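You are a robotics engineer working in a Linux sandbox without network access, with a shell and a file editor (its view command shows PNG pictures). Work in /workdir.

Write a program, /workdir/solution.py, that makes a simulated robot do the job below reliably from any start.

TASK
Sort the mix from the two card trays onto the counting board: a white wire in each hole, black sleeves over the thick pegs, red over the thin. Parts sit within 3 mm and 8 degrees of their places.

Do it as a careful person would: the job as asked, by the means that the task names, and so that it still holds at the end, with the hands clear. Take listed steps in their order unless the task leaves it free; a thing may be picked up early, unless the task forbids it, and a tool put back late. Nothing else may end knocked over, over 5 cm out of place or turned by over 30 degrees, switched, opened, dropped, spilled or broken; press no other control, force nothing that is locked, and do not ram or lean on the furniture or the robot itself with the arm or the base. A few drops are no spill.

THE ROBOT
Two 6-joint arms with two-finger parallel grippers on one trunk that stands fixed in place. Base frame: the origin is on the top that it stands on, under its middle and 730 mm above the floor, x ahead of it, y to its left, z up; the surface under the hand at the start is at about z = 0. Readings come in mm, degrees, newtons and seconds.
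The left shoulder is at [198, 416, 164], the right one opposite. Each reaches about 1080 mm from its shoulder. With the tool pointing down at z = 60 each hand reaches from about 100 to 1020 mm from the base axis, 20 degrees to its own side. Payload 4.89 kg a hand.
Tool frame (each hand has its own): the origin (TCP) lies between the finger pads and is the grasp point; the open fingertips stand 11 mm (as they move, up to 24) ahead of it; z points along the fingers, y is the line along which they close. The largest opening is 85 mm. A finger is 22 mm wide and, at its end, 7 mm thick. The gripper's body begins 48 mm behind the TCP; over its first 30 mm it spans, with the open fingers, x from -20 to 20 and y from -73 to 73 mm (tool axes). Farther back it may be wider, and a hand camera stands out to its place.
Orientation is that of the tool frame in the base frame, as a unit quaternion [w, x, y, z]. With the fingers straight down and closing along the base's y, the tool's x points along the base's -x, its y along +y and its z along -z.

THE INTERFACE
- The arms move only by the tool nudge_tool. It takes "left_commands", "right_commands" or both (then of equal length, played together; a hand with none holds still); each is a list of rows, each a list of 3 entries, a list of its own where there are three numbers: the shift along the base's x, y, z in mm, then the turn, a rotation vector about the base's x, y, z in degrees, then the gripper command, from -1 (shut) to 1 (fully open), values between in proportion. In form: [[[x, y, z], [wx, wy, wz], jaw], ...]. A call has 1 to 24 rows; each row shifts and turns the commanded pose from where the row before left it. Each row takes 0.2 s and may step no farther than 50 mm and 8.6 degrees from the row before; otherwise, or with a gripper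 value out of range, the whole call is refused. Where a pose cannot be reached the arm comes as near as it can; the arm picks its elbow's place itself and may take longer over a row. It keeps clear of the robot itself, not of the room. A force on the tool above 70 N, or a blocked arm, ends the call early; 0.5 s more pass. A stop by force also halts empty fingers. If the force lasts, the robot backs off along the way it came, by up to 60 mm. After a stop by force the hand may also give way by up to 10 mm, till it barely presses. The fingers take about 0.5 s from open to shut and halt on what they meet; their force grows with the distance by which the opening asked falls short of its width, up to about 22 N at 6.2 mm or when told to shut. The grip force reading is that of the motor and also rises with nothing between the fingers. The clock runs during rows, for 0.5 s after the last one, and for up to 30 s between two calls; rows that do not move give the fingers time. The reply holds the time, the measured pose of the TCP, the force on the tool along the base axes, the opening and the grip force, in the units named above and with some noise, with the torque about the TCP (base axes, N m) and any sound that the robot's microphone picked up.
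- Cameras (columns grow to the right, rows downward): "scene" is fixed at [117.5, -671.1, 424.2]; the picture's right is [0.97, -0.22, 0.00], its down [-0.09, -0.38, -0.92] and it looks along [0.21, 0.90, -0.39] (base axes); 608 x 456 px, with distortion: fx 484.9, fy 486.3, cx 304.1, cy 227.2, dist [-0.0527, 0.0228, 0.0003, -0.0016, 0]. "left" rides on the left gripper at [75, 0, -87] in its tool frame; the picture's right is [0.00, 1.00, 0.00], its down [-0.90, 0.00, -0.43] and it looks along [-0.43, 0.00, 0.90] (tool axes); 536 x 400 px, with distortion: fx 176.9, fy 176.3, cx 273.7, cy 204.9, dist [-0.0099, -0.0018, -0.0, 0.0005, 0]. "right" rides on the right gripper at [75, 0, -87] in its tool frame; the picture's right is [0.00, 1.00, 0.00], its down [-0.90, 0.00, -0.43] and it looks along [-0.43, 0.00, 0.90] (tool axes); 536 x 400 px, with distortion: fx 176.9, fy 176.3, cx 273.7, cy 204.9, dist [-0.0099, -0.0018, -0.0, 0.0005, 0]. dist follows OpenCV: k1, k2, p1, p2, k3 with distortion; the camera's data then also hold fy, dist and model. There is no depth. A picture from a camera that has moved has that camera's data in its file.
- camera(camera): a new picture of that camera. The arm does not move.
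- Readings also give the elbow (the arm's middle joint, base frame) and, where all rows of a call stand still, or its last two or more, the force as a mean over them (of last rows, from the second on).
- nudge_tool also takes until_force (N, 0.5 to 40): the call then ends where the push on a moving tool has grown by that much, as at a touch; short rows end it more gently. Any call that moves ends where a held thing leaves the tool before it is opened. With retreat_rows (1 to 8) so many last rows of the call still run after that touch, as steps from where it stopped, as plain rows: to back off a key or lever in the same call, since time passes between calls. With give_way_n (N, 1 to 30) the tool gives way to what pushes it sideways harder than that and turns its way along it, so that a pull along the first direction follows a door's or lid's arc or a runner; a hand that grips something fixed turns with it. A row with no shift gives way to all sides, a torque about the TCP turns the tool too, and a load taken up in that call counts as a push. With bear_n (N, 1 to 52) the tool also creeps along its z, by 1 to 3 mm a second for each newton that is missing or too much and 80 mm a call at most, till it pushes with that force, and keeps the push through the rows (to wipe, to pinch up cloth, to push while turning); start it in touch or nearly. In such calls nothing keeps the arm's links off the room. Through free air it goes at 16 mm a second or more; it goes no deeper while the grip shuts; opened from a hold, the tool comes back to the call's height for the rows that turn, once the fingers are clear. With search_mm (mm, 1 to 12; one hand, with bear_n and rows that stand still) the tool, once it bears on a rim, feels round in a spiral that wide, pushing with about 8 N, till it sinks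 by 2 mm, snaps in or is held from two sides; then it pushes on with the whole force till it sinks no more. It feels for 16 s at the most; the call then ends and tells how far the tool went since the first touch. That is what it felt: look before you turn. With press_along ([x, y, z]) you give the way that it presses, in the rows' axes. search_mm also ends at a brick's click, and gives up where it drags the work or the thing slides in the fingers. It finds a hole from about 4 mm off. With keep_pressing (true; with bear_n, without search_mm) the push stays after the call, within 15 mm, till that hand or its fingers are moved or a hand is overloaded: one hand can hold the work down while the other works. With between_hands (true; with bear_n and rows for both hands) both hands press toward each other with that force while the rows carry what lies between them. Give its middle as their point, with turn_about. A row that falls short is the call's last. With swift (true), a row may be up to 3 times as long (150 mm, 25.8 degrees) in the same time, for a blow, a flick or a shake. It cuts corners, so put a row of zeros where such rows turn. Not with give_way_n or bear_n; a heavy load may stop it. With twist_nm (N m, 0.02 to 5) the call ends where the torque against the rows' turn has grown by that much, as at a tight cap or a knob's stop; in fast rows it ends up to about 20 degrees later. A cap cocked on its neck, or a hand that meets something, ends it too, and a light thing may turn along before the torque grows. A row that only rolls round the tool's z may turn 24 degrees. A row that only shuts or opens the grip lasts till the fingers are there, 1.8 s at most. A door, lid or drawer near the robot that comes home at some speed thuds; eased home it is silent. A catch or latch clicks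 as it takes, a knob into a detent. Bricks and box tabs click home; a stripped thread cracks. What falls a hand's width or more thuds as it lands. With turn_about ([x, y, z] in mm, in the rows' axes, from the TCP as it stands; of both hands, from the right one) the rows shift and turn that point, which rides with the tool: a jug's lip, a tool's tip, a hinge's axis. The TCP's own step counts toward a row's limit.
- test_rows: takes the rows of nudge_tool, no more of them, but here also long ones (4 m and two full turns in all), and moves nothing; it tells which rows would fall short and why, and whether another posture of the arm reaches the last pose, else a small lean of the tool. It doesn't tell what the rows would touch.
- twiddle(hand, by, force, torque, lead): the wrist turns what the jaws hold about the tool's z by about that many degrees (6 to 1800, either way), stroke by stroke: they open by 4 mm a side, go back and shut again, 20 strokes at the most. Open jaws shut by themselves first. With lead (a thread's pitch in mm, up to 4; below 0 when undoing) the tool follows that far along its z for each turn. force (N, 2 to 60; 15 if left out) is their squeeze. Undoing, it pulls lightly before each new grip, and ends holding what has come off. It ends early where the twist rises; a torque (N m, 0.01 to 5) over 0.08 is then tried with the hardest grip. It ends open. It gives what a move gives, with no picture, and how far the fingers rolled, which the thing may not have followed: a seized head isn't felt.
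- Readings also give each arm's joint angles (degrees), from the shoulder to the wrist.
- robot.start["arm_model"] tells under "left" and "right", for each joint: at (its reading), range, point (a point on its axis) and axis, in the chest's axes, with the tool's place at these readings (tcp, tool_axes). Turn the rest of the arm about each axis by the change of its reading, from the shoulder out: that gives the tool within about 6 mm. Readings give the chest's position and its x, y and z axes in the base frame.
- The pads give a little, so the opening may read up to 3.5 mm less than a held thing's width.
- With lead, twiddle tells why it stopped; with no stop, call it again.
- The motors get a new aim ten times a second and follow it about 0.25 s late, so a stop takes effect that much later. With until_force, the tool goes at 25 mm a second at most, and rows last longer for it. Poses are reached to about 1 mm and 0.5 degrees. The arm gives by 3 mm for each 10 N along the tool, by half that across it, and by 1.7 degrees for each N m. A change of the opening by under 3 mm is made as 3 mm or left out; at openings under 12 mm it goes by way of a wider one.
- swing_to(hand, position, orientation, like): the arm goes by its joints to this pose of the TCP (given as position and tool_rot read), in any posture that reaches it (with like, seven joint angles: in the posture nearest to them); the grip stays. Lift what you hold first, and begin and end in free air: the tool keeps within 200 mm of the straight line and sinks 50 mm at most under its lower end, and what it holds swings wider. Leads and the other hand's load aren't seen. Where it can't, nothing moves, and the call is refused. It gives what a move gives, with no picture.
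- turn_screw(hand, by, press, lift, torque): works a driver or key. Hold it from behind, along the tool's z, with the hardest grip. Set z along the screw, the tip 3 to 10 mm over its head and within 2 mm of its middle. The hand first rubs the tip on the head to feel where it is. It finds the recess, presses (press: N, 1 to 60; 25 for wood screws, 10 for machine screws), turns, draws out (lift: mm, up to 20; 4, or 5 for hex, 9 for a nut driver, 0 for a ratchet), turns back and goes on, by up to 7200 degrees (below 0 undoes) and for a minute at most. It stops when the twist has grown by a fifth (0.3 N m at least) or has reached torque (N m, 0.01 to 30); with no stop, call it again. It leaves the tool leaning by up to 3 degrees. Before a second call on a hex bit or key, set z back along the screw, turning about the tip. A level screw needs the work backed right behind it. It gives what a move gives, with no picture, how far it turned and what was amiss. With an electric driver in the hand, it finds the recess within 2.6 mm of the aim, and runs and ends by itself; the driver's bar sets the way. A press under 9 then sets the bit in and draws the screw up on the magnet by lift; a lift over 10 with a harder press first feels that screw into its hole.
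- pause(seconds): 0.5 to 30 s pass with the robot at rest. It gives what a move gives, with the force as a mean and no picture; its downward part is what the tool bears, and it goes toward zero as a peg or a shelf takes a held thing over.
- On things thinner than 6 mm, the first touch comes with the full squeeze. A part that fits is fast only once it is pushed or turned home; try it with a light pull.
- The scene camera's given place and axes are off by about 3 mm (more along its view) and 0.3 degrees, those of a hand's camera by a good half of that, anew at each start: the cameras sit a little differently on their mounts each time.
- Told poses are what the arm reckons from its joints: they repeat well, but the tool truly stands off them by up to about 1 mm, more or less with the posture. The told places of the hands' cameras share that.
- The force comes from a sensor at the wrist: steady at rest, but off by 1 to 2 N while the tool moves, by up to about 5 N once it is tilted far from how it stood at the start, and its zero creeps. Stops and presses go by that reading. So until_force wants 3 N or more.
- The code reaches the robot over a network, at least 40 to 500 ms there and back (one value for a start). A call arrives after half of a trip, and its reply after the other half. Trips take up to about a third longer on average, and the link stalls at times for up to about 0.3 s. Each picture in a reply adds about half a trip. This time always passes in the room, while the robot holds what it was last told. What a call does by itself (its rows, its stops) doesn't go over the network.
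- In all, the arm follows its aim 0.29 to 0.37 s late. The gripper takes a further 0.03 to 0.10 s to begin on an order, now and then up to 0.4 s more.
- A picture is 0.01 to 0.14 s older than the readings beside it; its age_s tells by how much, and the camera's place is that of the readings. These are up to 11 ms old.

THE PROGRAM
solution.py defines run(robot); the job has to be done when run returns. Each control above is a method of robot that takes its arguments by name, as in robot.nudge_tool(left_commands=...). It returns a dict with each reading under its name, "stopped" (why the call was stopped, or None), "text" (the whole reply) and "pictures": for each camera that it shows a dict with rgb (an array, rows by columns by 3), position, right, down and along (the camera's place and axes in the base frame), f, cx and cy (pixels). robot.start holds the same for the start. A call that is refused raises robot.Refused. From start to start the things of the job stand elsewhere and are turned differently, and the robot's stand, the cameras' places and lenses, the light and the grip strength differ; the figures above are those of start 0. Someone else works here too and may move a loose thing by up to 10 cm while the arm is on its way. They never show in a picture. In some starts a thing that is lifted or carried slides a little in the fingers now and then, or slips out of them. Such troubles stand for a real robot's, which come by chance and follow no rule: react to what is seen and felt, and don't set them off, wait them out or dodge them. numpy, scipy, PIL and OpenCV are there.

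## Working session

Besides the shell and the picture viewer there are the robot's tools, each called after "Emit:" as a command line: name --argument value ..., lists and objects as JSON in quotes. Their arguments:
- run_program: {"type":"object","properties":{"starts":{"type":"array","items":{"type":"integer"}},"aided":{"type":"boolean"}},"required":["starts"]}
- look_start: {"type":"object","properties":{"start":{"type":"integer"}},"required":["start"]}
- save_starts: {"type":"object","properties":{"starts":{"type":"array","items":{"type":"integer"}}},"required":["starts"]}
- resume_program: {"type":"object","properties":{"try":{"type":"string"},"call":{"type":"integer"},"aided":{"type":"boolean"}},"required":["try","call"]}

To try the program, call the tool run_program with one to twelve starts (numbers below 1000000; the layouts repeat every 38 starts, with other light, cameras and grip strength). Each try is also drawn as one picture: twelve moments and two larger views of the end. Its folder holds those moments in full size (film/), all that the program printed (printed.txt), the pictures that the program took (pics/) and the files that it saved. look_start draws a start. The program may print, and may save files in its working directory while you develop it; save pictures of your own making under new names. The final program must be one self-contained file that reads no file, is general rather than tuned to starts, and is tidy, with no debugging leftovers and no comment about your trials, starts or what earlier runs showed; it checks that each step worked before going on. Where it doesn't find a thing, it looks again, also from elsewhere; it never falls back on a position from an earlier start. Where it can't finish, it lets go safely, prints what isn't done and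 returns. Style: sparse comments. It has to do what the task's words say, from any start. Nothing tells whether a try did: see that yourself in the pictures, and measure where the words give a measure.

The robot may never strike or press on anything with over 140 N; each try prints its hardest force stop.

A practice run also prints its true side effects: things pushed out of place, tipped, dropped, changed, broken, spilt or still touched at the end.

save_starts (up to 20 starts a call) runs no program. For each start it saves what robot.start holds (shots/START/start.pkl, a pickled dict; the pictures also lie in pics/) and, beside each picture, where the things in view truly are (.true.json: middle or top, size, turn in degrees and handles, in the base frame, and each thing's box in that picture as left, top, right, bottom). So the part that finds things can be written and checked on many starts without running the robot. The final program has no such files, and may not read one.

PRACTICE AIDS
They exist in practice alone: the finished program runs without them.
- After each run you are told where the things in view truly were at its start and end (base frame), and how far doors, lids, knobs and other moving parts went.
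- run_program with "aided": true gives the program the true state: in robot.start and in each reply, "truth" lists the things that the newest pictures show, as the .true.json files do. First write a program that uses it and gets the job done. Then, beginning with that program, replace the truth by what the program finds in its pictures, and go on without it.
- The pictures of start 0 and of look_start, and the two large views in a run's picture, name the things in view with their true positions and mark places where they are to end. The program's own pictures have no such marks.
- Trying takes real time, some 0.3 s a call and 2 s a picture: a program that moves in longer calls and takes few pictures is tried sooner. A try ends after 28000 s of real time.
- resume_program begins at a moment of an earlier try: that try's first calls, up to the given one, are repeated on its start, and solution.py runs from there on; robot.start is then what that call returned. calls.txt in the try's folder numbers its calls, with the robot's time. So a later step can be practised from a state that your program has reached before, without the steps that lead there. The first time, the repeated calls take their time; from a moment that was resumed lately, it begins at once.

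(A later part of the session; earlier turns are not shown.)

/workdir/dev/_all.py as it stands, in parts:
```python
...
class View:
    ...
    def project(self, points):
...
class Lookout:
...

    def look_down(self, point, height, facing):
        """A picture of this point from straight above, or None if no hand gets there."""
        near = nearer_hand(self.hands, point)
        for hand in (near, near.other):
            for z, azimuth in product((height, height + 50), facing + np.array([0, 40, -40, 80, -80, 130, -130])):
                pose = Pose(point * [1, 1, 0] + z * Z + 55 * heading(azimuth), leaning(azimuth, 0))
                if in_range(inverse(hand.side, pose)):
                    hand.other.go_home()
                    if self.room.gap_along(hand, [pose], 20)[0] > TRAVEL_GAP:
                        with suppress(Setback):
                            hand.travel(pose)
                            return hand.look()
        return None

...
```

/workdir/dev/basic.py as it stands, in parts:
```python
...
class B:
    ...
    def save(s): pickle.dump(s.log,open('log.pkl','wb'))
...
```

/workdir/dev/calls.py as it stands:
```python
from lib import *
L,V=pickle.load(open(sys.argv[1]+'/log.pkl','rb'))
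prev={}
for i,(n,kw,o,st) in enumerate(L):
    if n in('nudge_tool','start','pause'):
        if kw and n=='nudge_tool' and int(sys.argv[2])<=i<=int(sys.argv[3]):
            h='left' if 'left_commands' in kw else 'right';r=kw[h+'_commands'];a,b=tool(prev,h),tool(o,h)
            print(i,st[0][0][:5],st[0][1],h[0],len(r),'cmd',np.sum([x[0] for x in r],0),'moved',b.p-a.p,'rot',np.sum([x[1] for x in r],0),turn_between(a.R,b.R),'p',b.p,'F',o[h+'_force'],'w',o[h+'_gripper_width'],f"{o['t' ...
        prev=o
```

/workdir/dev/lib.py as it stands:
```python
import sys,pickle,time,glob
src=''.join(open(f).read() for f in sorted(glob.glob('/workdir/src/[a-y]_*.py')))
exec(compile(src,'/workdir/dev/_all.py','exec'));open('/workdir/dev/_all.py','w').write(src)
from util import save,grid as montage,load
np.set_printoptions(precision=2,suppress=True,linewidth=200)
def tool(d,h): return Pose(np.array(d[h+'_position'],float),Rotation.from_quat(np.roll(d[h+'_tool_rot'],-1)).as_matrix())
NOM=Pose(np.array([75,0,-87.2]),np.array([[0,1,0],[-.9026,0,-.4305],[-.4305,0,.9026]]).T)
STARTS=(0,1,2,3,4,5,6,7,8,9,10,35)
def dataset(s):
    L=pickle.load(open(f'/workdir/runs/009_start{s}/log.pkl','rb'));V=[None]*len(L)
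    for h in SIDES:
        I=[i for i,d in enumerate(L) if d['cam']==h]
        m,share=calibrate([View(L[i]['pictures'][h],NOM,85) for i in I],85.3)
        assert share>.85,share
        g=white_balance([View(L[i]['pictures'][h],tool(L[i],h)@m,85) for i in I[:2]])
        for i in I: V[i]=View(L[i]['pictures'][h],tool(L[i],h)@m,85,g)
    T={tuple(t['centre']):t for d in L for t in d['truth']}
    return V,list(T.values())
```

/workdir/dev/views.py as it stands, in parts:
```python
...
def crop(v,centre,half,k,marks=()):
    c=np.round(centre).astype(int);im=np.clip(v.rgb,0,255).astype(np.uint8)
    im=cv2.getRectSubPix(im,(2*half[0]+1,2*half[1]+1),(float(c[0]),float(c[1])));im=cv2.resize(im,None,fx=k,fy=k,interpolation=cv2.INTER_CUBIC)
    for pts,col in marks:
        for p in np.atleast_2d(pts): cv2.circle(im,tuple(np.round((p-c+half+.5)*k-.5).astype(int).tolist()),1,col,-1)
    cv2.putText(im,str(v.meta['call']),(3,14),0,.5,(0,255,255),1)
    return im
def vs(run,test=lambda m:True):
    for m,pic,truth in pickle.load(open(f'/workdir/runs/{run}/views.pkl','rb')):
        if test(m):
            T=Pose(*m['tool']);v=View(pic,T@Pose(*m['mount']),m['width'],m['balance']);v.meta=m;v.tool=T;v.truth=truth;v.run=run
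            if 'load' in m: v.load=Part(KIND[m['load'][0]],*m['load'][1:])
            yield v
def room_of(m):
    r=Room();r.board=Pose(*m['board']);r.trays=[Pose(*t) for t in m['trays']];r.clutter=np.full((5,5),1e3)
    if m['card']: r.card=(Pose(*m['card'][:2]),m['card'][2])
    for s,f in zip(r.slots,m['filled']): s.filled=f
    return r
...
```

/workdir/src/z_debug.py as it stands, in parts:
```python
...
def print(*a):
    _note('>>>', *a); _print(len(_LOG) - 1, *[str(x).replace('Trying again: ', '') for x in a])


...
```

Emit:
run_program --starts '[22835,22844,22911,22920,22953,22994,23035,23076,23117,23158,23199,23240]'

```text
start 22835: the program ran to its end; ended at 887 s after 406 calls; force stops 0; side effects: none; picture: runs/035_start22835/film.png
truly, at the start (base frame, mm): white wire offcut middle [551.0, 493.0, 13.0], turned 118.0 degrees; black rubber sleeve middle [581.0, 435.0, 10.0], turned 137.0 degrees; red plastic sleeve middle [525.0, 405.0, 8.0], turned 137.0 degrees; white wire offcut middle [492.0, 467.0, 13.0], turned -65.0 degrees; black rubber sleeve middle [463.0, 377.0, 10.0], turned 137.0 degrees; black rubber sleeve middle [494.0, 540.0, 10.0], turned 137.0 degrees; white wire offcut middle [435.0, 435.0, 13.0], turned 117.0 degrees; red plastic sleeve middle [424.0, 506.0, 8.0], turned 137.0 degrees; red plastic sleeve middle [188.0, -38.0, 8.0], turned -28.0 degrees; white wire offcut middle [230.0, -89.0, 13.0], turned -28.0 degrees; black rubber sleeve middle [259.0, -152.0, 10.0], turned -28.0 degrees; black rubber sleeve middle [138.0, -83.0, 10.0], turned -28.0 degrees; white wire offcut middle [183.0, -135.0, 13.0], turned 132.0 degrees; red plastic sleeve middle [202.0, -206.0, 8.0], turned -28.0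 degrees; white wire offcut middle [135.0, -175.0, 13.0], turned -46.0 degrees; black rubber sleeve middle [88.0, -130.0, 10.0], turned -28.0 degrees
truly, at the end (base frame, mm): 
264 no room to take the black sleeve.
270 no room to take the black sleeve.
406 All parts are in place.
406 real 651 cpu 89

start 22844: the program ran to its end; ended at 860 s after 404 calls; force stops 0; side effects: none; picture: runs/035_start22844/film.png
truly, at the start (base frame, mm): white wire offcut middle [520.0, 488.0, 13.0], turned 126.0 degrees; black rubber sleeve middle [559.0, 436.0, 10.0], turned 145.0 degrees; red plastic sleeve middle [507.0, 398.0, 8.0], turned 145.0 degrees; white wire offcut middle [466.0, 455.0, 13.0], turned -56.0 degrees; black rubber sleeve middle [450.0, 361.0, 10.0], turned 145.0 degrees; black rubber sleeve middle [457.0, 527.0, 10.0], turned 145.0 degrees; white wire offcut middle [414.0, 414.0, 13.0], turned 126.0 degrees; red plastic sleeve middle [392.0, 483.0, 8.0], turned 145.0 degrees; red plastic sleeve middle [154.0, -60.0, 8.0], turned -12.0 degrees; white wire offcut middle [209.0, -97.0, 13.0], turned -11.0 degrees; black rubber sleeve middle [254.0, -150.0, 10.0], turned -12.0 degrees; black rubber sleeve middle [118.0, -118.0, 10.0], turned -12.0 degrees; white wire offcut middle [177.0, -155.0, 13.0], turned 149.0 degrees; red plastic sleeve middle [216.0, -217.0, 8.0], turned -11.0 degrees; white wire offcut middle [143.0, -207.0, 13.0], turned -29.0 degrees; black rubber sleeve middle [85.0, -178.0, 10.0], turned -12.0 degrees
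truly, at the end (base frame, mm): white wire offcut middle [454.0, 191.0, 43.0], turned -111.0 degrees; black rubber sleeve middle [357.0, 168.0, 29.0], turned -106.0 degrees; red plastic sleeve middle [351.0, 233.0, 26.0], turned -99.0 degrees; black rubber sleeve middle [386.0, 198.0, 29.0], turned -118.0 degrees; black rubber sleeve middle [416.0, 228.0, 29.0], turned -78.0 degrees; white wire offcut middle [394.0, 131.0, 43.0], turned -114.0 degrees; red plastic sleeve middle [321.0, 203.0, 26.0], turned -103.0 degrees; red plastic sleeve middle [262.0, 144.0, 26.0], turned -131.0 degrees; white wire offcut middle [306.0, 41.0, 43.0], turned -135.0 degrees; black rubber sleeve middle [327.0, 138.0, 29.0], turned -1.0 degrees; black rubber sleeve middle [267.0, 79.0, 29.0], turned -122.0 degrees; white wire offcut middle [335.0, 71.0, 43.0], turned -135.0 degrees; red plastic sleeve middle [291.0, 174.0, 26.0], turned 67.0 degrees; white wire offcut middle [365.0, 101.0, 43.0], turned -84.0 degrees; black rubber sleeve middle [297.0, 109.0, 29.0], turned -1.0 degrees; flask cup middle [176.0, -518.0, 232.0], turned 162.0 degrees
404 All parts are in place.
404 real 616 cpu 81

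start 22911: the program ran to its end; ended at 829 s after 412 calls; force stops 0; side effects: none; picture: runs/035_start22911/film.png
truly, at the start (base frame, mm): white wire offcut middle [551.0, 493.0, 13.0], turned 118.0 degrees; black rubber sleeve middle [581.0, 435.0, 10.0], turned 137.0 degrees; red plastic sleeve middle [525.0, 405.0, 8.0], turned 137.0 degrees; white wire offcut middle [492.0, 467.0, 13.0], turned -65.0 degrees; black rubber sleeve middle [463.0, 377.0, 10.0], turned 137.0 degrees; black rubber sleeve middle [494.0, 540.0, 10.0], turned 137.0 degrees; white wire offcut middle [435.0, 435.0, 13.0], turned 117.0 degrees; red plastic sleeve middle [424.0, 506.0, 8.0], turned 137.0 degrees; red plastic sleeve middle [188.0, -38.0, 8.0], turned -28.0 degrees; white wire offcut middle [230.0, -89.0, 13.0], turned -28.0 degrees; black rubber sleeve middle [259.0, -152.0, 10.0], turned -28.0 degrees; black rubber sleeve middle [138.0, -83.0, 10.0], turned -28.0 degrees; black rubber sleeve middle [88.0, -130.0, 10.0], turned -28.0 degrees; leaflet middle [570.0, 54.0, 133.0], turned -135.0 degrees; card tray middle [491.0, 465.0, 10.0], turned -154.0 degrees; card tray middle [185.0, -131.0, 10.0], turned -137.0 degrees
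truly, at the end (base frame, mm): 
265 the fingers met something.
274 the fingers met something.
412 All parts are in place.
412 real 639 cpu 91

start 22920: the program ran to its end; ended at 899 s after 403 calls; force stops 0; side effects: none; picture: runs/035_start22920/film.png
truly, at the start (base frame, mm): white wire offcut middle [520.0, 488.0, 13.0], turned 126.0 degrees; black rubber sleeve middle [559.0, 436.0, 10.0], turned 145.0 degrees; red plastic sleeve middle [507.0, 398.0, 8.0], turned 145.0 degrees; white wire offcut middle [466.0, 455.0, 13.0], turned -56.0 degrees; black rubber sleeve middle [450.0, 361.0, 10.0], turned 145.0 degrees; black rubber sleeve middle [457.0, 527.0, 10.0], turned 145.0 degrees; white wire offcut middle [414.0, 414.0, 13.0], turned 126.0 degrees; red plastic sleeve middle [392.0, 483.0, 8.0], turned 145.0 degrees; red plastic sleeve middle [154.0, -60.0, 8.0], turned -12.0 degrees; white wire offcut middle [209.0, -97.0, 13.0], turned -11.0 degrees; black rubber sleeve middle [254.0, -150.0, 10.0], turned -12.0 degrees; black rubber sleeve middle [118.0, -118.0, 10.0], turned -12.0 degrees; white wire offcut middle [177.0, -155.0, 13.0], turned 149.0 degrees; red plastic sleeve middle [216.0, -217.0, 8.0], turned -11.0 degrees; white wire offcut middle [143.0, -207.0, 13.0], turned -29.0 degrees; black rubber sleeve middle [85.0, -178.0, 10.0], turned -12.0 degrees
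truly, at the end (base frame, mm): white wire offcut middle [453.0, 189.0, 43.0], turned -109.0 degrees; black rubber sleeve middle [356.0, 169.0, 29.0], turned -124.0 degrees; red plastic sleeve middle [350.0, 233.0, 26.0], turned -101.0 degrees; black rubber sleeve middle [386.0, 198.0, 29.0], turned -122.0 degrees; black rubber sleeve middle [415.0, 228.0, 29.0], turned -89.0 degrees; white wire offcut middle [394.0, 130.0, 43.0], turned -114.0 degrees; red plastic sleeve middle [321.0, 204.0, 26.0], turned -100.0 degrees; red plastic sleeve middle [262.0, 144.0, 26.0], turned -124.0 degrees; white wire offcut middle [305.0, 41.0, 43.0], turned -135.0 degrees; black rubber sleeve middle [327.0, 139.0, 29.0], turned -1.0 degrees; black rubber sleeve middle [268.0, 79.0, 29.0], turned -125.0 degrees; white wire offcut middle [365.0, 100.0, 43.0], turned -91.0 degrees; red plastic sleeve middle [292.0, 174.0, 26.0], turned 73.0 degrees; white wire offcut middle [336.0, 71.0, 43.0], turned -135.0 degrees; black rubber sleeve middle [297.0, 109.0, 29.0], turned 14.0 degrees; flask cup middle [176.0, -518.0, 232.0], turned 162.0 degrees
328 no room to take the red sleeve.
403 All parts are in place.
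403 real 658 cpu 90

start 22953: the program ran to its end; ended at 770 s after 414 calls; force stops 0; side effects: none; picture: runs/035_start22953/film.png
truly, at the start (base frame, mm): white wire offcut middle [309.0, 564.0, 13.0], turned -178.0 degrees; black rubber sleeve middle [374.0, 567.0, 10.0], turned -159.0 degrees; red plastic sleeve middle [377.0, 503.0, 8.0], turned -159.0 degrees; white wire offcut middle [307.0, 500.0, 13.0], turned 0.0 degrees; black rubber sleeve middle [376.0, 435.0, 10.0], turned -159.0 degrees; black rubber sleeve middle [243.0, 533.0, 10.0], turned -159.0 degrees; white wire offcut middle [312.0, 434.0, 13.0], turned -178.0 degrees; red plastic sleeve middle [242.0, 455.0, 8.0], turned -159.0 degrees; red plastic sleeve middle [263.0, -56.0, 8.0], turned -5.0 degrees; white wire offcut middle [322.0, -86.0, 13.0], turned -4.0 degrees; black rubber sleeve middle [373.0, -133.0, 10.0], turned -4.0 degrees; black rubber sleeve middle [235.0, -118.0, 10.0], turned -4.0 degrees; white wire offcut middle [297.0, -148.0, 13.0], turned 156.0 degrees; red plastic sleeve middle [343.0, -205.0, 8.0], turned -4.0 degrees; white wire offcut middle [270.0, -203.0, 13.0], turned -22.0 degrees; black rubber sleeve middle [209.0, -181.0, 10.0], turned -5.0 degrees
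truly, at the end (base frame, mm): white wire offcut middle [437.0, 304.0, 43.0], turned -85.0 degrees; black rubber sleeve middle [383.0, 263.0, 29.0], turned -93.0 degrees; red plastic sleeve middle [333.0, 262.0, 26.0], turned -102.0 degrees; black rubber sleeve middle [383.0, 221.0, 29.0], turned 48.0 degrees; black rubber sleeve middle [383.0, 305.0, 29.0], turned -47.0 degrees; white wire offcut middle [438.0, 222.0, 43.0], turned 21.0 degrees; red plastic sleeve middle [333.0, 221.0, 26.0], turned -76.0 degrees; red plastic sleeve middle [333.0, 137.0, 26.0], turned 96.0 degrees; white wire offcut middle [437.0, 137.0, 43.0], turned 1.0 degrees; black rubber sleeve middle [383.0, 179.0, 29.0], turned 73.0 degrees; black rubber sleeve middle [383.0, 95.0, 29.0], turned 69.0 degrees; white wire offcut middle [437.0, 179.0, 43.0], turned 5.0 degrees; red plastic sleeve middle [333.0, 179.0, 26.0], turned 69.0 degrees; white wire offcut middle [438.0, 94.0, 43.0], turned 70.0 degrees; black rubber sleeve middle [383.0, 137.0, 29.0], turned 76.0 degrees; card tray middle [308.0, 497.0, 10.0], turned -89.0 degrees
222 the black sleeve isn't in the fingers as it was.
414 All parts are in place.
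414 real 567 cpu 67

start 22994: the program ran to its end; ended at 754 s after 383 calls; force stops 0; side effects: none; picture: runs/035_start22994/film.png
truly, at the start (base frame, mm): white wire offcut middle [286.0, 589.0, 13.0], turned -177.0 degrees; black rubber sleeve middle [351.0, 592.0, 10.0], turned -158.0 degrees; red plastic sleeve middle [354.0, 528.0, 8.0], turned -158.0 degrees; white wire offcut middle [284.0, 525.0, 13.0], turned 0.0 degrees; black rubber sleeve middle [354.0, 460.0, 10.0], turned -158.0 degrees; black rubber sleeve middle [220.0, 558.0, 10.0], turned -158.0 degrees; white wire offcut middle [290.0, 459.0, 13.0], turned -178.0 degrees; red plastic sleeve middle [220.0, 480.0, 8.0], turned -158.0 degrees; red plastic sleeve middle [279.0, -77.0, 8.0], turned 5.0 degrees; white wire offcut middle [342.0, -97.0, 13.0], turned 5.0 degrees; black rubber sleeve middle [401.0, -135.0, 10.0], turned 5.0 degrees; black rubber sleeve middle [262.0, -143.0, 10.0], turned 5.0 degrees; white wire offcut middle [328.0, -162.0, 13.0], turned 165.0 degrees; red plastic sleeve middle [383.0, -211.0, 8.0], turned 5.0 degrees; white wire offcut middle [310.0, -221.0, 13.0], turned -13.0 degrees; black rubber sleeve middle [246.0, -209.0, 10.0], turned 5.0 degrees
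truly, at the end (base frame, mm): 
383 All parts are in place.
383 real 536 cpu 58

start 23035: the program ran to its end; ended at 803 s after 382 calls; force stops 0; side effects: none; picture: runs/035_start23035/film.png
truly, at the start (base frame, mm): white wire offcut middle [341.0, 583.0, 13.0], turned 177.0 degrees; black rubber sleeve middle [406.0, 580.0, 10.0], turned -164.0 degrees; red plastic sleeve middle [403.0, 516.0, 8.0], turned -164.0 degrees; white wire offcut middle [333.0, 520.0, 13.0], turned -6.0 degrees; black rubber sleeve middle [396.0, 449.0, 10.0], turned -164.0 degrees; black rubber sleeve middle [272.0, 559.0, 10.0], turned -164.0 degrees; white wire offcut middle [332.0, 454.0, 13.0], turned 176.0 degrees; red plastic sleeve middle [265.0, 481.0, 8.0], turned -164.0 degrees; red plastic sleeve middle [240.0, 8.0, 8.0], turned -1.0 degrees; white wire offcut middle [301.0, -18.0, 13.0], turned -1.0 degrees; black rubber sleeve middle [356.0, -61.0, 10.0], turned -1.0 degrees; black rubber sleeve middle [216.0, -56.0, 10.0], turned -1.0 degrees; white wire offcut middle [281.0, -81.0, 13.0], turned 159.0 degrees; red plastic sleeve middle [330.0, -135.0, 8.0], turned -1.0 degrees; white wire offcut middle [257.0, -139.0, 13.0], turned -18.0 degrees; black rubber sleeve middle [194.0, -120.0, 10.0], turned -1.0 degrees
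truly, at the end (base frame, mm): white wire offcut middle [437.0, 264.0, 43.0], turned -90.0 degrees; black rubber sleeve middle [383.0, 221.0, 29.0], turned 42.0 degrees; red plastic sleeve middle [334.0, 263.0, 26.0], turned -72.0 degrees; white wire offcut middle [437.0, 305.0, 43.0], turned -85.0 degrees; black rubber sleeve middle [383.0, 263.0, 29.0], turned -175.0 degrees; black rubber sleeve middle [384.0, 305.0, 29.0], turned -109.0 degrees; white wire offcut middle [437.0, 221.0, 43.0], turned 21.0 degrees; red plastic sleeve middle [333.0, 221.0, 26.0], turned 25.0 degrees; red plastic sleeve middle [333.0, 179.0, 26.0], turned 14.0 degrees; white wire offcut middle [437.0, 95.0, 43.0], turned 67.0 degrees; black rubber sleeve middle [383.0, 179.0, 29.0], turned 76.0 degrees; black rubber sleeve middle [383.0, 94.0, 29.0], turned 78.0 degrees; white wire offcut middle [437.0, 137.0, 43.0], turned 0.0 degrees; red plastic sleeve middle [333.0, 137.0, 26.0], turned 85.0 degrees; white wire offcut middle [437.0, 179.0, 43.0], turned 5.0 degrees; black rubber sleeve middle [383.0, 137.0, 29.0], turned 77.0 degrees
382 All parts are in place.
382 real 579 cpu 65

start 23076: the program ran to its end; ended at 757 s after 399 calls; force stops 0; side effects: none; picture: runs/035_start23076/film.png
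truly, at the start (base frame, mm): white wire offcut middle [287.0, 585.0, 13.0], turned -167.0 degrees; black rubber sleeve middle [351.0, 600.0, 10.0], turned -148.0 degrees; red plastic sleeve middle [365.0, 538.0, 8.0], turned -148.0 degrees; white wire offcut middle [297.0, 522.0, 13.0], turned 10.0 degrees; black rubber sleeve middle [376.0, 470.0, 10.0], turned -148.0 degrees; black rubber sleeve middle [228.0, 543.0, 10.0], turned -148.0 degrees; white wire offcut middle [314.0, 458.0, 13.0], turned -168.0 degrees; red plastic sleeve middle [242.0, 466.0, 8.0], turned -148.0 degrees; red plastic sleeve middle [293.0, -16.0, 8.0], turned 5.0 degrees; white wire offcut middle [357.0, -35.0, 13.0], turned 6.0 degrees; black rubber sleeve middle [416.0, -71.0, 10.0], turned 6.0 degrees; black rubber sleeve middle [277.0, -82.0, 10.0], turned 6.0 degrees; white wire offcut middle [343.0, -99.0, 13.0], turned 166.0 degrees; red plastic sleeve middle [399.0, -148.0, 8.0], turned 6.0 degrees; white wire offcut middle [326.0, -159.0, 13.0], turned -12.0 degrees; black rubber sleeve middle [262.0, -148.0, 10.0], turned 6.0 degrees
truly, at the end (base frame, mm): white wire offcut middle [437.0, 305.0, 43.0], turned -85.0 degrees; black rubber sleeve middle [383.0, 220.0, 29.0], turned 12.0 degrees; red plastic sleeve middle [333.0, 263.0, 26.0], turned -125.0 degrees; white wire offcut middle [437.0, 264.0, 43.0], turned -91.0 degrees; black rubber sleeve middle [383.0, 263.0, 29.0], turned -76.0 degrees; black rubber sleeve middle [383.0, 305.0, 29.0], turned -112.0 degrees; white wire offcut middle [437.0, 221.0, 43.0], turned 22.0 degrees; red plastic sleeve middle [333.0, 221.0, 26.0], turned 27.0 degrees; red plastic sleeve middle [333.0, 179.0, 26.0], turned 68.0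 degrees; white wire offcut middle [438.0, 94.0, 43.0], turned 68.0 degrees; black rubber sleeve middle [383.0, 179.0, 29.0], turned 76.0 degrees; black rubber sleeve middle [383.0, 137.0, 29.0], turned 74.0 degrees; white wire offcut middle [437.0, 179.0, 43.0], turned 5.0 degrees; red plastic sleeve middle [333.0, 137.0, 26.0], turned 69.0 degrees; white wire offcut middle [437.0, 138.0, 43.0], turned -1.0 degrees; black rubber sleeve middle [383.0, 95.0, 29.0], turned 74.0 degrees
399 All parts are in place.
399 real 548 cpu 63

start 23117: the program ran to its end; ended at 857 s after 385 calls; force stops 0; side effects: none; picture: runs/035_start23117/film.png
truly, at the start (base frame, mm): white wire offcut middle [383.0, 596.0, 13.0], turned 161.0 degrees; black rubber sleeve middle [444.0, 574.0, 10.0], turned 180.0 degrees; red plastic sleeve middle [423.0, 514.0, 8.0], turned 180.0 degrees; white wire offcut middle [357.0, 537.0, 13.0], turned -22.0 degrees; black rubber sleeve middle [397.0, 451.0, 10.0], turned 180.0 degrees; black rubber sleeve middle [309.0, 591.0, 10.0], turned 180.0 degrees; white wire offcut middle [337.0, 474.0, 13.0], turned 160.0 degrees; red plastic sleeve middle [281.0, 519.0, 8.0], turned 180.0 degrees; red plastic sleeve middle [289.0, -115.0, 8.0], turned 41.0 degrees; white wire offcut middle [352.0, -94.0, 13.0], turned 41.0 degrees; black rubber sleeve middle [422.0, -90.0, 10.0], turned 41.0 degrees; black rubber sleeve middle [314.0, -178.0, 10.0], turned 41.0 degrees; white wire offcut middle [378.0, -154.0, 13.0], turned -159.0 degrees; red plastic sleeve middle [451.0, -162.0, 8.0], turned 41.0 degrees; white wire offcut middle [399.0, -213.0, 13.0], turned 23.0 degrees; black rubber sleeve middle [340.0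, -241.0, 10.0], turned 41.0 degrees
truly, at the end (base frame, mm): white wire offcut middle [437.0, 263.0, 43.0], turned -95.0 degrees; black rubber sleeve middle [383.0, 221.0, 29.0], turned 12.0 degrees; red plastic sleeve middle [333.0, 263.0, 26.0], turned -75.0 degrees; white wire offcut middle [438.0, 220.0, 43.0], turned 21.0 degrees; black rubber sleeve middle [383.0, 263.0, 29.0], turned 5.0 degrees; black rubber sleeve middle [383.0, 305.0, 29.0], turned -83.0 degrees; white wire offcut middle [437.0, 306.0, 43.0], turned -85.0 degrees; red plastic sleeve middle [333.0, 221.0, 26.0], turned -96.0 degrees; red plastic sleeve middle [333.0, 179.0, 26.0], turned 97.0 degrees; white wire offcut middle [437.0, 179.0, 43.0], turned 5.0 degrees; black rubber sleeve middle [383.0, 95.0, 29.0], turned 73.0 degrees; black rubber sleeve middle [383.0, 137.0, 29.0], turned 74.0 degrees; white wire offcut middle [436.0, 137.0, 43.0], turned 68.0 degrees; red plastic sleeve middle [333.0, 137.0, 26.0], turned 75.0 degrees; white wire offcut middle [437.0, 95.0, 43.0], turned 70.0 degrees; black rubber sleeve middle [383.0, 179.0, 29.0], turned 78.0 degrees
385 All parts are in place.
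385 real 591 cpu 60

start 23158: the program ran to its end; ended at 727 s after 373 calls; force stops 0; side effects: none; picture: runs/035_start23158/film.png
truly, at the start (base frame, mm): white wire offcut middle [278.0, 597.0, 13.0], turned -170.0 degrees; black rubber sleeve middle [342.0, 608.0, 10.0], turned -151.0 degrees; red plastic sleeve middle [353.0, 545.0, 8.0], turned -151.0 degrees; white wire offcut middle [284.0, 533.0, 13.0], turned 7.0 degrees; black rubber sleeve middle [361.0, 478.0, 10.0], turned -151.0 degrees; black rubber sleeve middle [216.0, 558.0, 10.0], turned -151.0 degrees; white wire offcut middle [298.0, 469.0, 13.0], turned -171.0 degrees; red plastic sleeve middle [226.0, 480.0, 8.0], turned -151.0 degrees; red plastic sleeve middle [248.0, 8.0, 8.0], turned -6.0 degrees; white wire offcut middle [306.0, -23.0, 13.0], turned -6.0 degrees; black rubber sleeve middle [356.0, -71.0, 10.0], turned -6.0 degrees; black rubber sleeve middle [218.0, -53.0, 10.0], turned -6.0 degrees; white wire offcut middle [280.0, -84.0, 13.0], turned 154.0 degrees; red plastic sleeve middle [324.0, -142.0, 8.0], turned -6.0 degrees; white wire offcut middle [251.0, -139.0, 13.0], turned -23.0 degrees; black rubber sleeve middle [190.0, -115.0, 10.0], turned -6.0 degrees
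truly, at the end (base frame, mm): white wire offcut middle [437.0, 263.0, 43.0], turned -86.0 degrees; black rubber sleeve middle [383.0, 263.0, 29.0], turned -73.0 degrees; red plastic sleeve middle [333.0, 263.0, 26.0], turned -44.0 degrees; white wire offcut middle [436.0, 305.0, 43.0], turned -85.0 degrees; black rubber sleeve middle [383.0, 221.0, 29.0], turned 37.0 degrees; black rubber sleeve middle [383.0, 305.0, 29.0], turned -93.0 degrees; white wire offcut middle [436.0, 220.0, 43.0], turned 20.0 degrees; red plastic sleeve middle [333.0, 221.0, 26.0], turned 42.0 degrees; red plastic sleeve middle [333.0, 179.0, 26.0], turned 35.0 degrees; white wire offcut middle [436.0, 95.0, 43.0], turned 72.0 degrees; black rubber sleeve middle [383.0, 179.0, 29.0], turned 73.0 degrees; black rubber sleeve middle [383.0, 95.0, 29.0], turned 71.0 degrees; white wire offcut middle [437.0, 179.0, 43.0], turned 5.0 degrees; red plastic sleeve middle [333.0, 137.0, 26.0], turned 77.0 degrees; white wire offcut middle [437.0, 137.0, 43.0], turned 0.0 degrees; black rubber sleeve middle [383.0, 137.0, 29.0], turned 78.0 degrees
373 All parts are in place.
373 real 549 cpu 63

start 23199: the program ran to its end; ended at 766 s after 396 calls; force stops 0; side effects: none; picture: runs/035_start23199/film.png
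truly, at the start (base frame, mm): white wire offcut middle [300.0, 561.0, 13.0], turned -174.0 degrees; black rubber sleeve middle [365.0, 568.0, 10.0], turned -155.0 degrees; red plastic sleeve middle [371.0, 504.0, 8.0], turned -156.0 degrees; white wire offcut middle [301.0, 497.0, 13.0], turned 3.0 degrees; black rubber sleeve middle [374.0, 436.0, 10.0], turned -155.0 degrees; black rubber sleeve middle [235.0, 527.0, 10.0], turned -155.0 degrees; white wire offcut middle [310.0, 432.0, 13.0], turned -175.0 degrees; red plastic sleeve middle [240.0, 449.0, 8.0], turned -155.0 degrees; red plastic sleeve middle [163.0, -78.0, 8.0], turned 35.0 degrees; white wire offcut middle [228.0, -63.0, 13.0], turned 36.0 degrees; black rubber sleeve middle [297.0, -65.0, 10.0], turned 35.0 degrees; black rubber sleeve middle [181.0, -143.0, 10.0], turned 35.0 degrees; white wire offcut middle [248.0, -126.0, 13.0], turned -165.0 degrees; red plastic sleeve middle [320.0, -140.0, 8.0], turned 35.0 degrees; white wire offcut middle [263.0, -186.0, 13.0], turned 18.0 degrees; black rubber sleeve middle [201.0, -208.0, 10.0], turned 35.0 degrees
truly, at the end (base frame, mm): white wire offcut middle [437.0, 306.0, 43.0], turned -79.0 degrees; black rubber sleeve middle [383.0, 263.0, 29.0], turned 11.0 degrees; red plastic sleeve middle [333.0, 263.0, 26.0], turned 1.0 degrees; black rubber sleeve middle [383.0, 221.0, 29.0], turned 55.0 degrees; black rubber sleeve middle [383.0, 305.0, 29.0], turned -115.0 degrees; white wire offcut middle [437.0, 221.0, 43.0], turned 20.0 degrees; red plastic sleeve middle [333.0, 221.0, 26.0], turned 24.0 degrees; red plastic sleeve middle [333.0, 179.0, 26.0], turned 62.0 degrees; white wire offcut middle [437.0, 95.0, 43.0], turned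 71.0 degrees; black rubber sleeve middle [383.0, 179.0, 29.0], turned 79.0 degrees; black rubber sleeve middle [383.0, 137.0, 29.0], turned 141.0 degrees; white wire offcut middle [437.0, 136.0, 43.0], turned 80.0 degrees; red plastic sleeve middle [333.0, 137.0, 26.0], turned 84.0 degrees; white wire offcut middle [438.0, 179.0, 43.0], turned 1.0 degrees; black rubber sleeve middle [383.0, 95.0, 29.0], turned 74.0 degrees; card tray middle [304.0, 496.0, 10.0], turned -86.0 degrees
396 All parts are in place.
396 real 583 cpu 68

start 23240: the program ran to its end; ended at 765 s after 392 calls; force stops 0; side effects: none; picture: runs/035_start23240/film.png
truly, at the start (base frame, mm): white wire offcut middle [350.0, 601.0, 13.0], turned -161.0 degrees; black rubber sleeve middle [412.0, 622.0, 10.0], turned -143.0 degrees; red plastic sleeve middle [432.0, 561.0, 8.0], turned -143.0 degrees; white wire offcut middle [366.0, 539.0, 13.0], turned 16.0 degrees; black rubber sleeve middle [450.0, 495.0, 10.0], turned -143.0 degrees; black rubber sleeve middle [295.0, 553.0, 10.0], turned -143.0 degrees; white wire offcut middle [389.0, 477.0, 13.0], turned -162.0 degrees; red plastic sleeve middle [316.0, 478.0, 8.0], turned -142.0 degrees; red plastic sleeve middle [281.0, -54.0, 8.0], turned 8.0 degrees; white wire offcut middle [345.0, -71.0, 13.0], turned 8.0 degrees; black rubber sleeve middle [405.0, -105.0, 10.0], turned 8.0 degrees; black rubber sleeve middle [267.0, -121.0, 10.0], turned 8.0 degrees; white wire offcut middle [334.0, -136.0, 13.0], turned 168.0 degrees; red plastic sleeve middle [392.0, -182.0, 8.0], turned 8.0 degrees; white wire offcut middle [320.0, -196.0, 13.0], turned -9.0 degrees; black rubber sleeve middle [255.0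, -188.0, 10.0], turned 8.0 degrees
truly, at the end (base frame, mm): 
132 the white wire doesn't show in its place.
392 All parts are in place.
392 real 554 cpu 66
```

```bash
cd /workdir/dev; cat > t37.py <<'EOF'
from views import *
import os
ims=[]
for run in sys.argv[1:]:
    V=list(vs(run,lambda m:m['fn']=='look_down'))[-2:]
    for v in V:
        room=room_of(v.meta);px=v.project(room.board([[10,0,30]]))
        im=crop(v,px[0],(125,75),2);cv2.putText(im,run,(60,14),0,.5,(0,255,255),1);ims.append(im)
save('a',montage(ims,4))
EOF
python3 t37.py 035_start22835 035_start22911 035_start22994 035_start23240 035_start22844 035_start22953; cd ..; grep -h -B2 -A7 -e "met something" runs/035_start22911/notes.txt | cut -c1-200;  grep -h -B4 -A7 -e "as it was" runs/035_start22953/notes.txt | cut -c1-200; cd dev; python3 calls.py ../runs/035_start22911 260 276 | cut -c1-220
```

```text
[258 508s]   PLACE azimuth=-75 miss=[-0.15  0.01 -9.17] y -63.0 board [-0.39 -0.84 -0.14] seat [0.59 0.88 0.51] 
[265 528s] PICK r black [138. -82.  10.] az -98 lean -12 hold -5.5 w 19.6/0.0  along 0.0 side 0.0
[265 528s] >>> Trying again: the fingers met something.
[268 533s] SCAN [138. -82.  10.] [0, 1, 4] [('r', 206, -207, 8, ''), ('r', 194, -38, 8, '')]
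[274 550s] PICK r black [140. -82.  10.] az -98 lean -12 hold -5.5 w 19.6/0.0  along 0.0 side 0.0
[274 550s] >>> Trying again: the fingers met something.
[277 556s] SCAN [140. -82.  10.] [0, 1, 4] [('r', 199, -41, 8, ''), ('r', 210, -210, 8, '')]
[286 574s] PICK r black [141. -83.  10.] az -105 lean -12 hold -5.5 w 10.0/3.0 error=0.24 along 0.0 side 0.0
[292 591s]   LAY [ 108. -137.   30.]
[294 596s] SCAN [ 107. -132.   10.] [0, 1, 4] [('b', 103, -132, 10, '')]
[303 614s] PICK r black [ 103. -132.   10.] az 147 lean 34 hold 9 w 10.4/2.4 error=0.15 along 0.0 side 0.0
[307 626s]     load gauge [ 1.89  0.49 -0.2  -0.1 ] lean 34
[312 635s]     ins 0  depth 9.1/9.0 end [-0.24 -0.23]
[209 395s]   PLACE azimuth=-80 miss=[ 0.21  0.4  -8.64] y 63.0 board [ 0.84 -1.15 -2.1 ] seat [0.57 0.85 1.61] 
[218 411s] PICK l black [243. 532.  10.] az -137 lean 34 hold 9 w 10.9/1.6 error=-0.26 along 0.0 side 0.0
[222 421s]     load gauge [ 0.26 -0.04 -3.75 -0.8 ] lean 34
[222 421s]   PLACE  
[222 421s] >>> Trying again: the black sleeve isn't in the fingers as it was.
[224 426s] SCAN [363. 140.  -0.] [0, 4, 4] []
[226 429s] SCAN [363. 260.  -0.] [0, 4, 4] []
[226 429s] INSPECT 1111110001100000
[228 434s] SCAN [243. 532.  10.] [0, 4, 4] [('b', 270, 504, 10, '')]
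[238 454s] PICK l black [270. 505.  10.] az -159 lean 34 hold 9 w 10.9/1.4 error=0.04 along 0.0 side 0.0
[241 461s]     load gauge [ 1.03  0.53 -0.1  -0.2 ] lean 35
[248 472s]     ins 0  depth 9.4/9.0 end [0.27 0.58]
260 choos 1409 r 8 cmd [ 8.72 11.84  0.89] moved [ 8.1 11.7  1.2] rot [ 14.58  -3.8  -12.51] [ 14.4   -3.58 -12.33] p [ 289.6 -249.8  420.1] F [-0.4, -0.6, 0.0] w 19.6 2.3s 
261 pick 1441 r 17 cmd [-148.77  146.13 -357.64] moved [-148.2  145.7 -357.3] rot [ 16.36   9.65 -95.05] [ 10.25   8.46 -96.25] p [ 141.4 -104.1   62.8] F [-0.2, 0.2, 0.1] w 19.6 7.5s 
264 pick 1448 r 2 cmd [ 1.82 24.59 -6.34] moved [ 1.  25.3 -7. ] rot [ 0.14  0.14 -1.44] [-0.16 -0.05 -0.98] p [142.4 -78.8  55.8] F [-0.8, -0.5, -0.3] w 19.6 1.4s 
265 pick 1449 r 6 cmd [  0.82  -0.71 -22.34] moved [  1.2  -0.6 -18.2] rot [ 0.3   0.18 -0.46] [ 0.44  0.43 -0.52] p [143.6 -79.4  37.6] F [-0.9, -0.5, -0.1] w 19.6 2.0s stopped in row 6 (right hand): the force on the to
266 recov 1568 r 5 cmd [ 0.  0. 30.] moved [-0.5 -0.5 30.6] rot [0. 0. 0.] [-0.07  0.09  0.01] p [143.1 -79.9  68.2] F [-0.7, -0.3, -0.5] w 19.6 1.8s 
267 look_ 1151 r 15 cmd [ 49.51  -2.44 191.8 ] moved [ 49.4  -1.5 191.8] rot [-13.17  -8.84  97.18] [-9.86 -9.39 97.14] p [192.5 -81.4 260. ] F [-0.5, 0.2, -0.2] w 19.6 3.8s 
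269 choos 1409 r 12 cmd [  97.5 -168.6  160. ] moved [  97.  -168.6  159.8] rot [-0.24  0.14 -0.25] [-0.11 -0.12  0.46] p [ 289.5 -250.   419.8] F [-0.9, 0.7, -0.1] w 19.6 5.6s 
270 pick 1441 r 21 cmd [-147.51  146.74 -357.34] moved [-147.5  146.5 -357.5] rot [  4.47  17.42 -95.15] [ 10.23   9.39 -96.05] p [ 142.  -103.5   62.3] F [-1.0, -0.1, 0.3] w 19.6 8.1s 
273 pick 1448 r 2 cmd [ 3.34 24.13 -5.84] moved [ 3.4 24.1 -5.5] rot [-0.2  -0.   -1.39] [-0.08 -0.11 -1.24] p [145.4 -79.4  56.8] F [-0.7, -0.2, -0.3] w 19.6 1.4s 
274 pick 1449 r 6 cmd [ -0.06   0.03 -23.34] moved [  0.2   0.1 -19. ] rot [-0.12  0.11 -0.15] [0.09 0.08 0.01] p [145.6 -79.3  37.8] F [-0.1, 0.0, -0.2] w 19.6 2.0s stopped in row 6 (right hand): the force on the tool c
275 recov 1568 r 5 cmd [ 0.  0. 30.] moved [-0.2 -0.1 30. ] rot [0. 0. 0.] [0. 0. 0.] p [145.4 -79.4  67.8] F [-0.7, 0.3, -0.7] w 19.6 1.7s 
276 look_ 1151 r 15 cmd [ 49.33  -2.81 192.2 ] moved [ 49.7  -3.1 193. ] rot [-13.57  -8.62  96.84] [-10.7   -9.31  96.81] p [195.1 -82.5 260.8] F [-0.3, 0.1, -0.4] w 19.6 3.9s 
```

View /workdir/v/a.png

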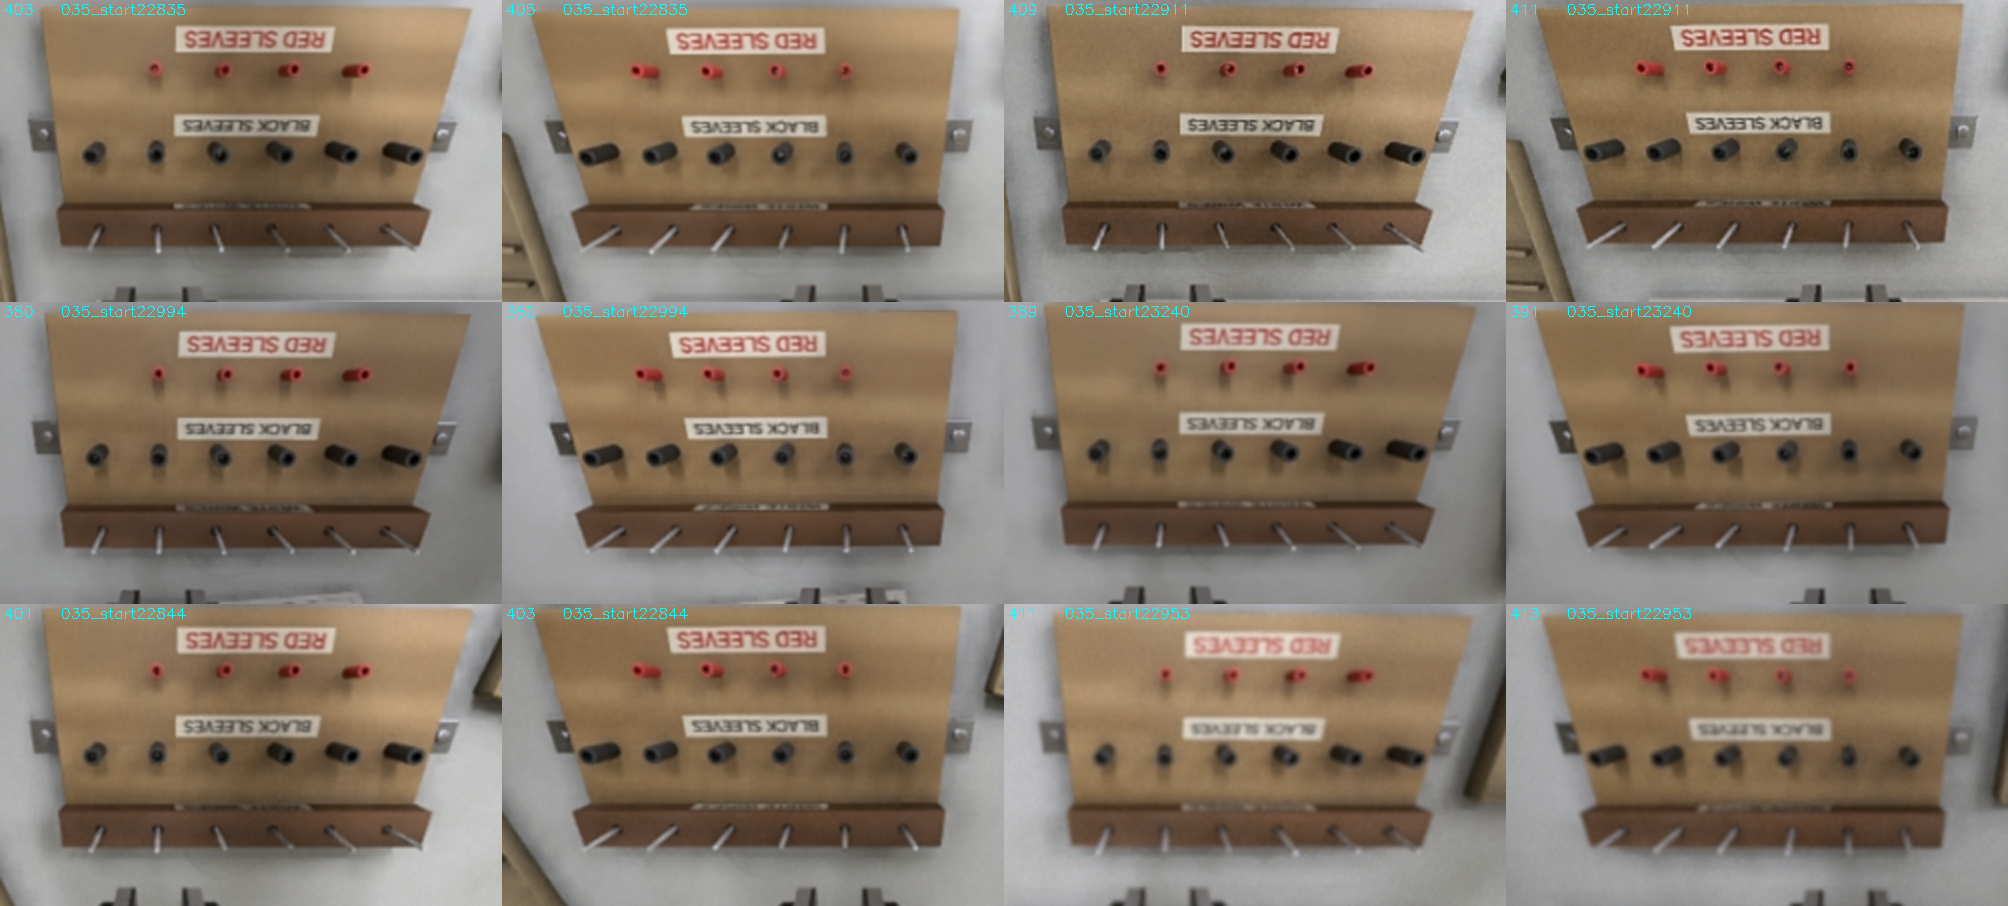

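```bash
cd /workdir/dev; sed -n 1,60p t9.py; python3 - <<'EOF'
from views import *
ims=[]
for v in vs('035_start22911',lambda m:262<=m['call']<=283):
    px=v.project(np.array([[138,-82,10.]]));print(v.meta['call'],v.meta['fn'])
    ims.append(crop(v,px[0],(100,75),2,[(px,(255,0,0))]))
save('a',montage(ims,3))
EOF
```

```text
from lib import *
# offline reach check over all layouts
ref={'left':[(WIRE,288,544,23),(WIRE,296,480,177),(WIRE,311,416,17),(BLACK,374,426,85),(BLACK,352,556,120),(BLACK,227,503,68),(RED,239,426,133),(RED,365,493,60)],
'right':[(WIRE,311,-95,152),(WIRE,284,-220,8),(WIRE,300,-160,171),(BLACK,372,-130,43),(BLACK,220,-211,69),(BLACK,233,-144,102),(RED,248,-78,60),(RED,356,-207,128)]}
tr0={'left':flat(298.5,479,9.7),'right':flat(300.4,-156,-11.8)}
yaw0={'left':-150,'right':7}
class Fake:
    def __init__(s,st): s.start=st
def build(s):
    st,T=load(s);job=Job(Fake(st));room=job.room
    room.board=flat(334.5,160,-45) if s%38 in (6,35) else flat(374.5,200,0);room.clutter=np.full((5,5),1e3)
    for side in SIDES:
        best=None
        ts=[t for t in T if t['name'][:5] in('black','red p','white') and (t['centre'][1]>200)==(side=='left')]
        sl=[t for t in ts if t['name'][0]!='w']
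        if not sl: continue
        dy=sl[0]['yaw']-yaw0[side];R=turn(dy*Z)
        for k,x,y,a in ref[side]:
            if k.name[:3]!=sl[0]['name'][:3]: continue
            M=Pose(np.array([*sl[0]['centre'][:2],0])-R@[x,y,0],R)
            e=sum(min(np.linalg.norm(M([r[1],r[2],0])[:2]-t['centre'][:2]) for r in ref[side] if r[0].name[:3]==t['name'][:3]) for t in ts)
            if best is None or e<best[0]: best=(e,M)
        M=best[1];room.trays.append(M@tr0[side])
        for k,x,y,a in ref[side]: room.loose.append(Part(k,M([x,y,(12 if k is WIRE else 4)+k.radius]),M.R@heading(a)))
    for h in job.hands: put(h,h.home)
    return job
def put(h,p):
    h.reading[h.side+'_position']=p.p;h.reading[h.side+'_tool_rot']=np.roll(Rotation.from_matrix(p.R).as_quat(),1);h.reading[h.side+'_gripper_width']=12
def fake_travel(h,goal,rest=0):
    r=h.room.route(h,h.pose,goal,12,h.load)
    if r is None: o.append('NOROUTE-'+sys._getframe(1).f_code.co_name)
    put(h,goal);return len(r[0]) if r else 0
Hand.travel=fake_travel
if __name__=='__main__':
  for s in eval(sys.argv[1]):
    job=build(s);room=job.room;P=job.planner;o=[];t0=time.time();verbose=len(sys.argv)>2
    for kind in KINDS:
        while room.vacant(kind):
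            t1=time.time();plan=P.choose(kind)
            if plan is None: break
            g,laid=plan;h=g.hand;h.other.go_home()
            part=g.part;tag=f'{kind.name[0]}{part.centre[:2].round().astype(int).tolist()}'
            pose=P.grasp_pose(g);h.travel(P.viewpoint(g));put(h,pose.moved(40*Z));room.loose.remove(part);h.load=g.load(pose)
            if laid:
                h.travel(P.grasp_pose(laid).moved(40*Z));room.loose.append(laid.part);h.load=None
                o.append(f'{tag}{h.side[0]}{g.lean}=>{laid.part.centre[:2].round().astype(int).tolist()}({time.time()-t1:.0f}s)');continue
            pl=P.placing(h,h.load,h.pose)
            if pl is None: o.append(tag+'NOPL');h.load=None;continue
            n=h.travel(P.hover_pose(pl[0],h.load,pl[1]));pl[0].filled=True
            put(h,P.retreat(P.place_pose(room.board,pl[0],h.load,pl[1],P.release_height(pl[0],h.load)))[-1]);h.load=None
            if verbose: o.append(f'{tag}{g.hand.side[0]}{g.lean},{g.twist}>{pl[0].y:.0f},{pl[1]}({n})')
        for part in [p for p in room.loose if p.kind is kind]:
            o.append(f'{kind.name[0]}{part.centre[:2].round().astype(int).tolist()}LEFT')
    for h in job.hands: h.go_home()
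    print(s,len(room.trays),' '.join(o),round(time.time()-t0),flush=True)
262 pick
268 look_down
271 pick
277 look_down
279 pick
```

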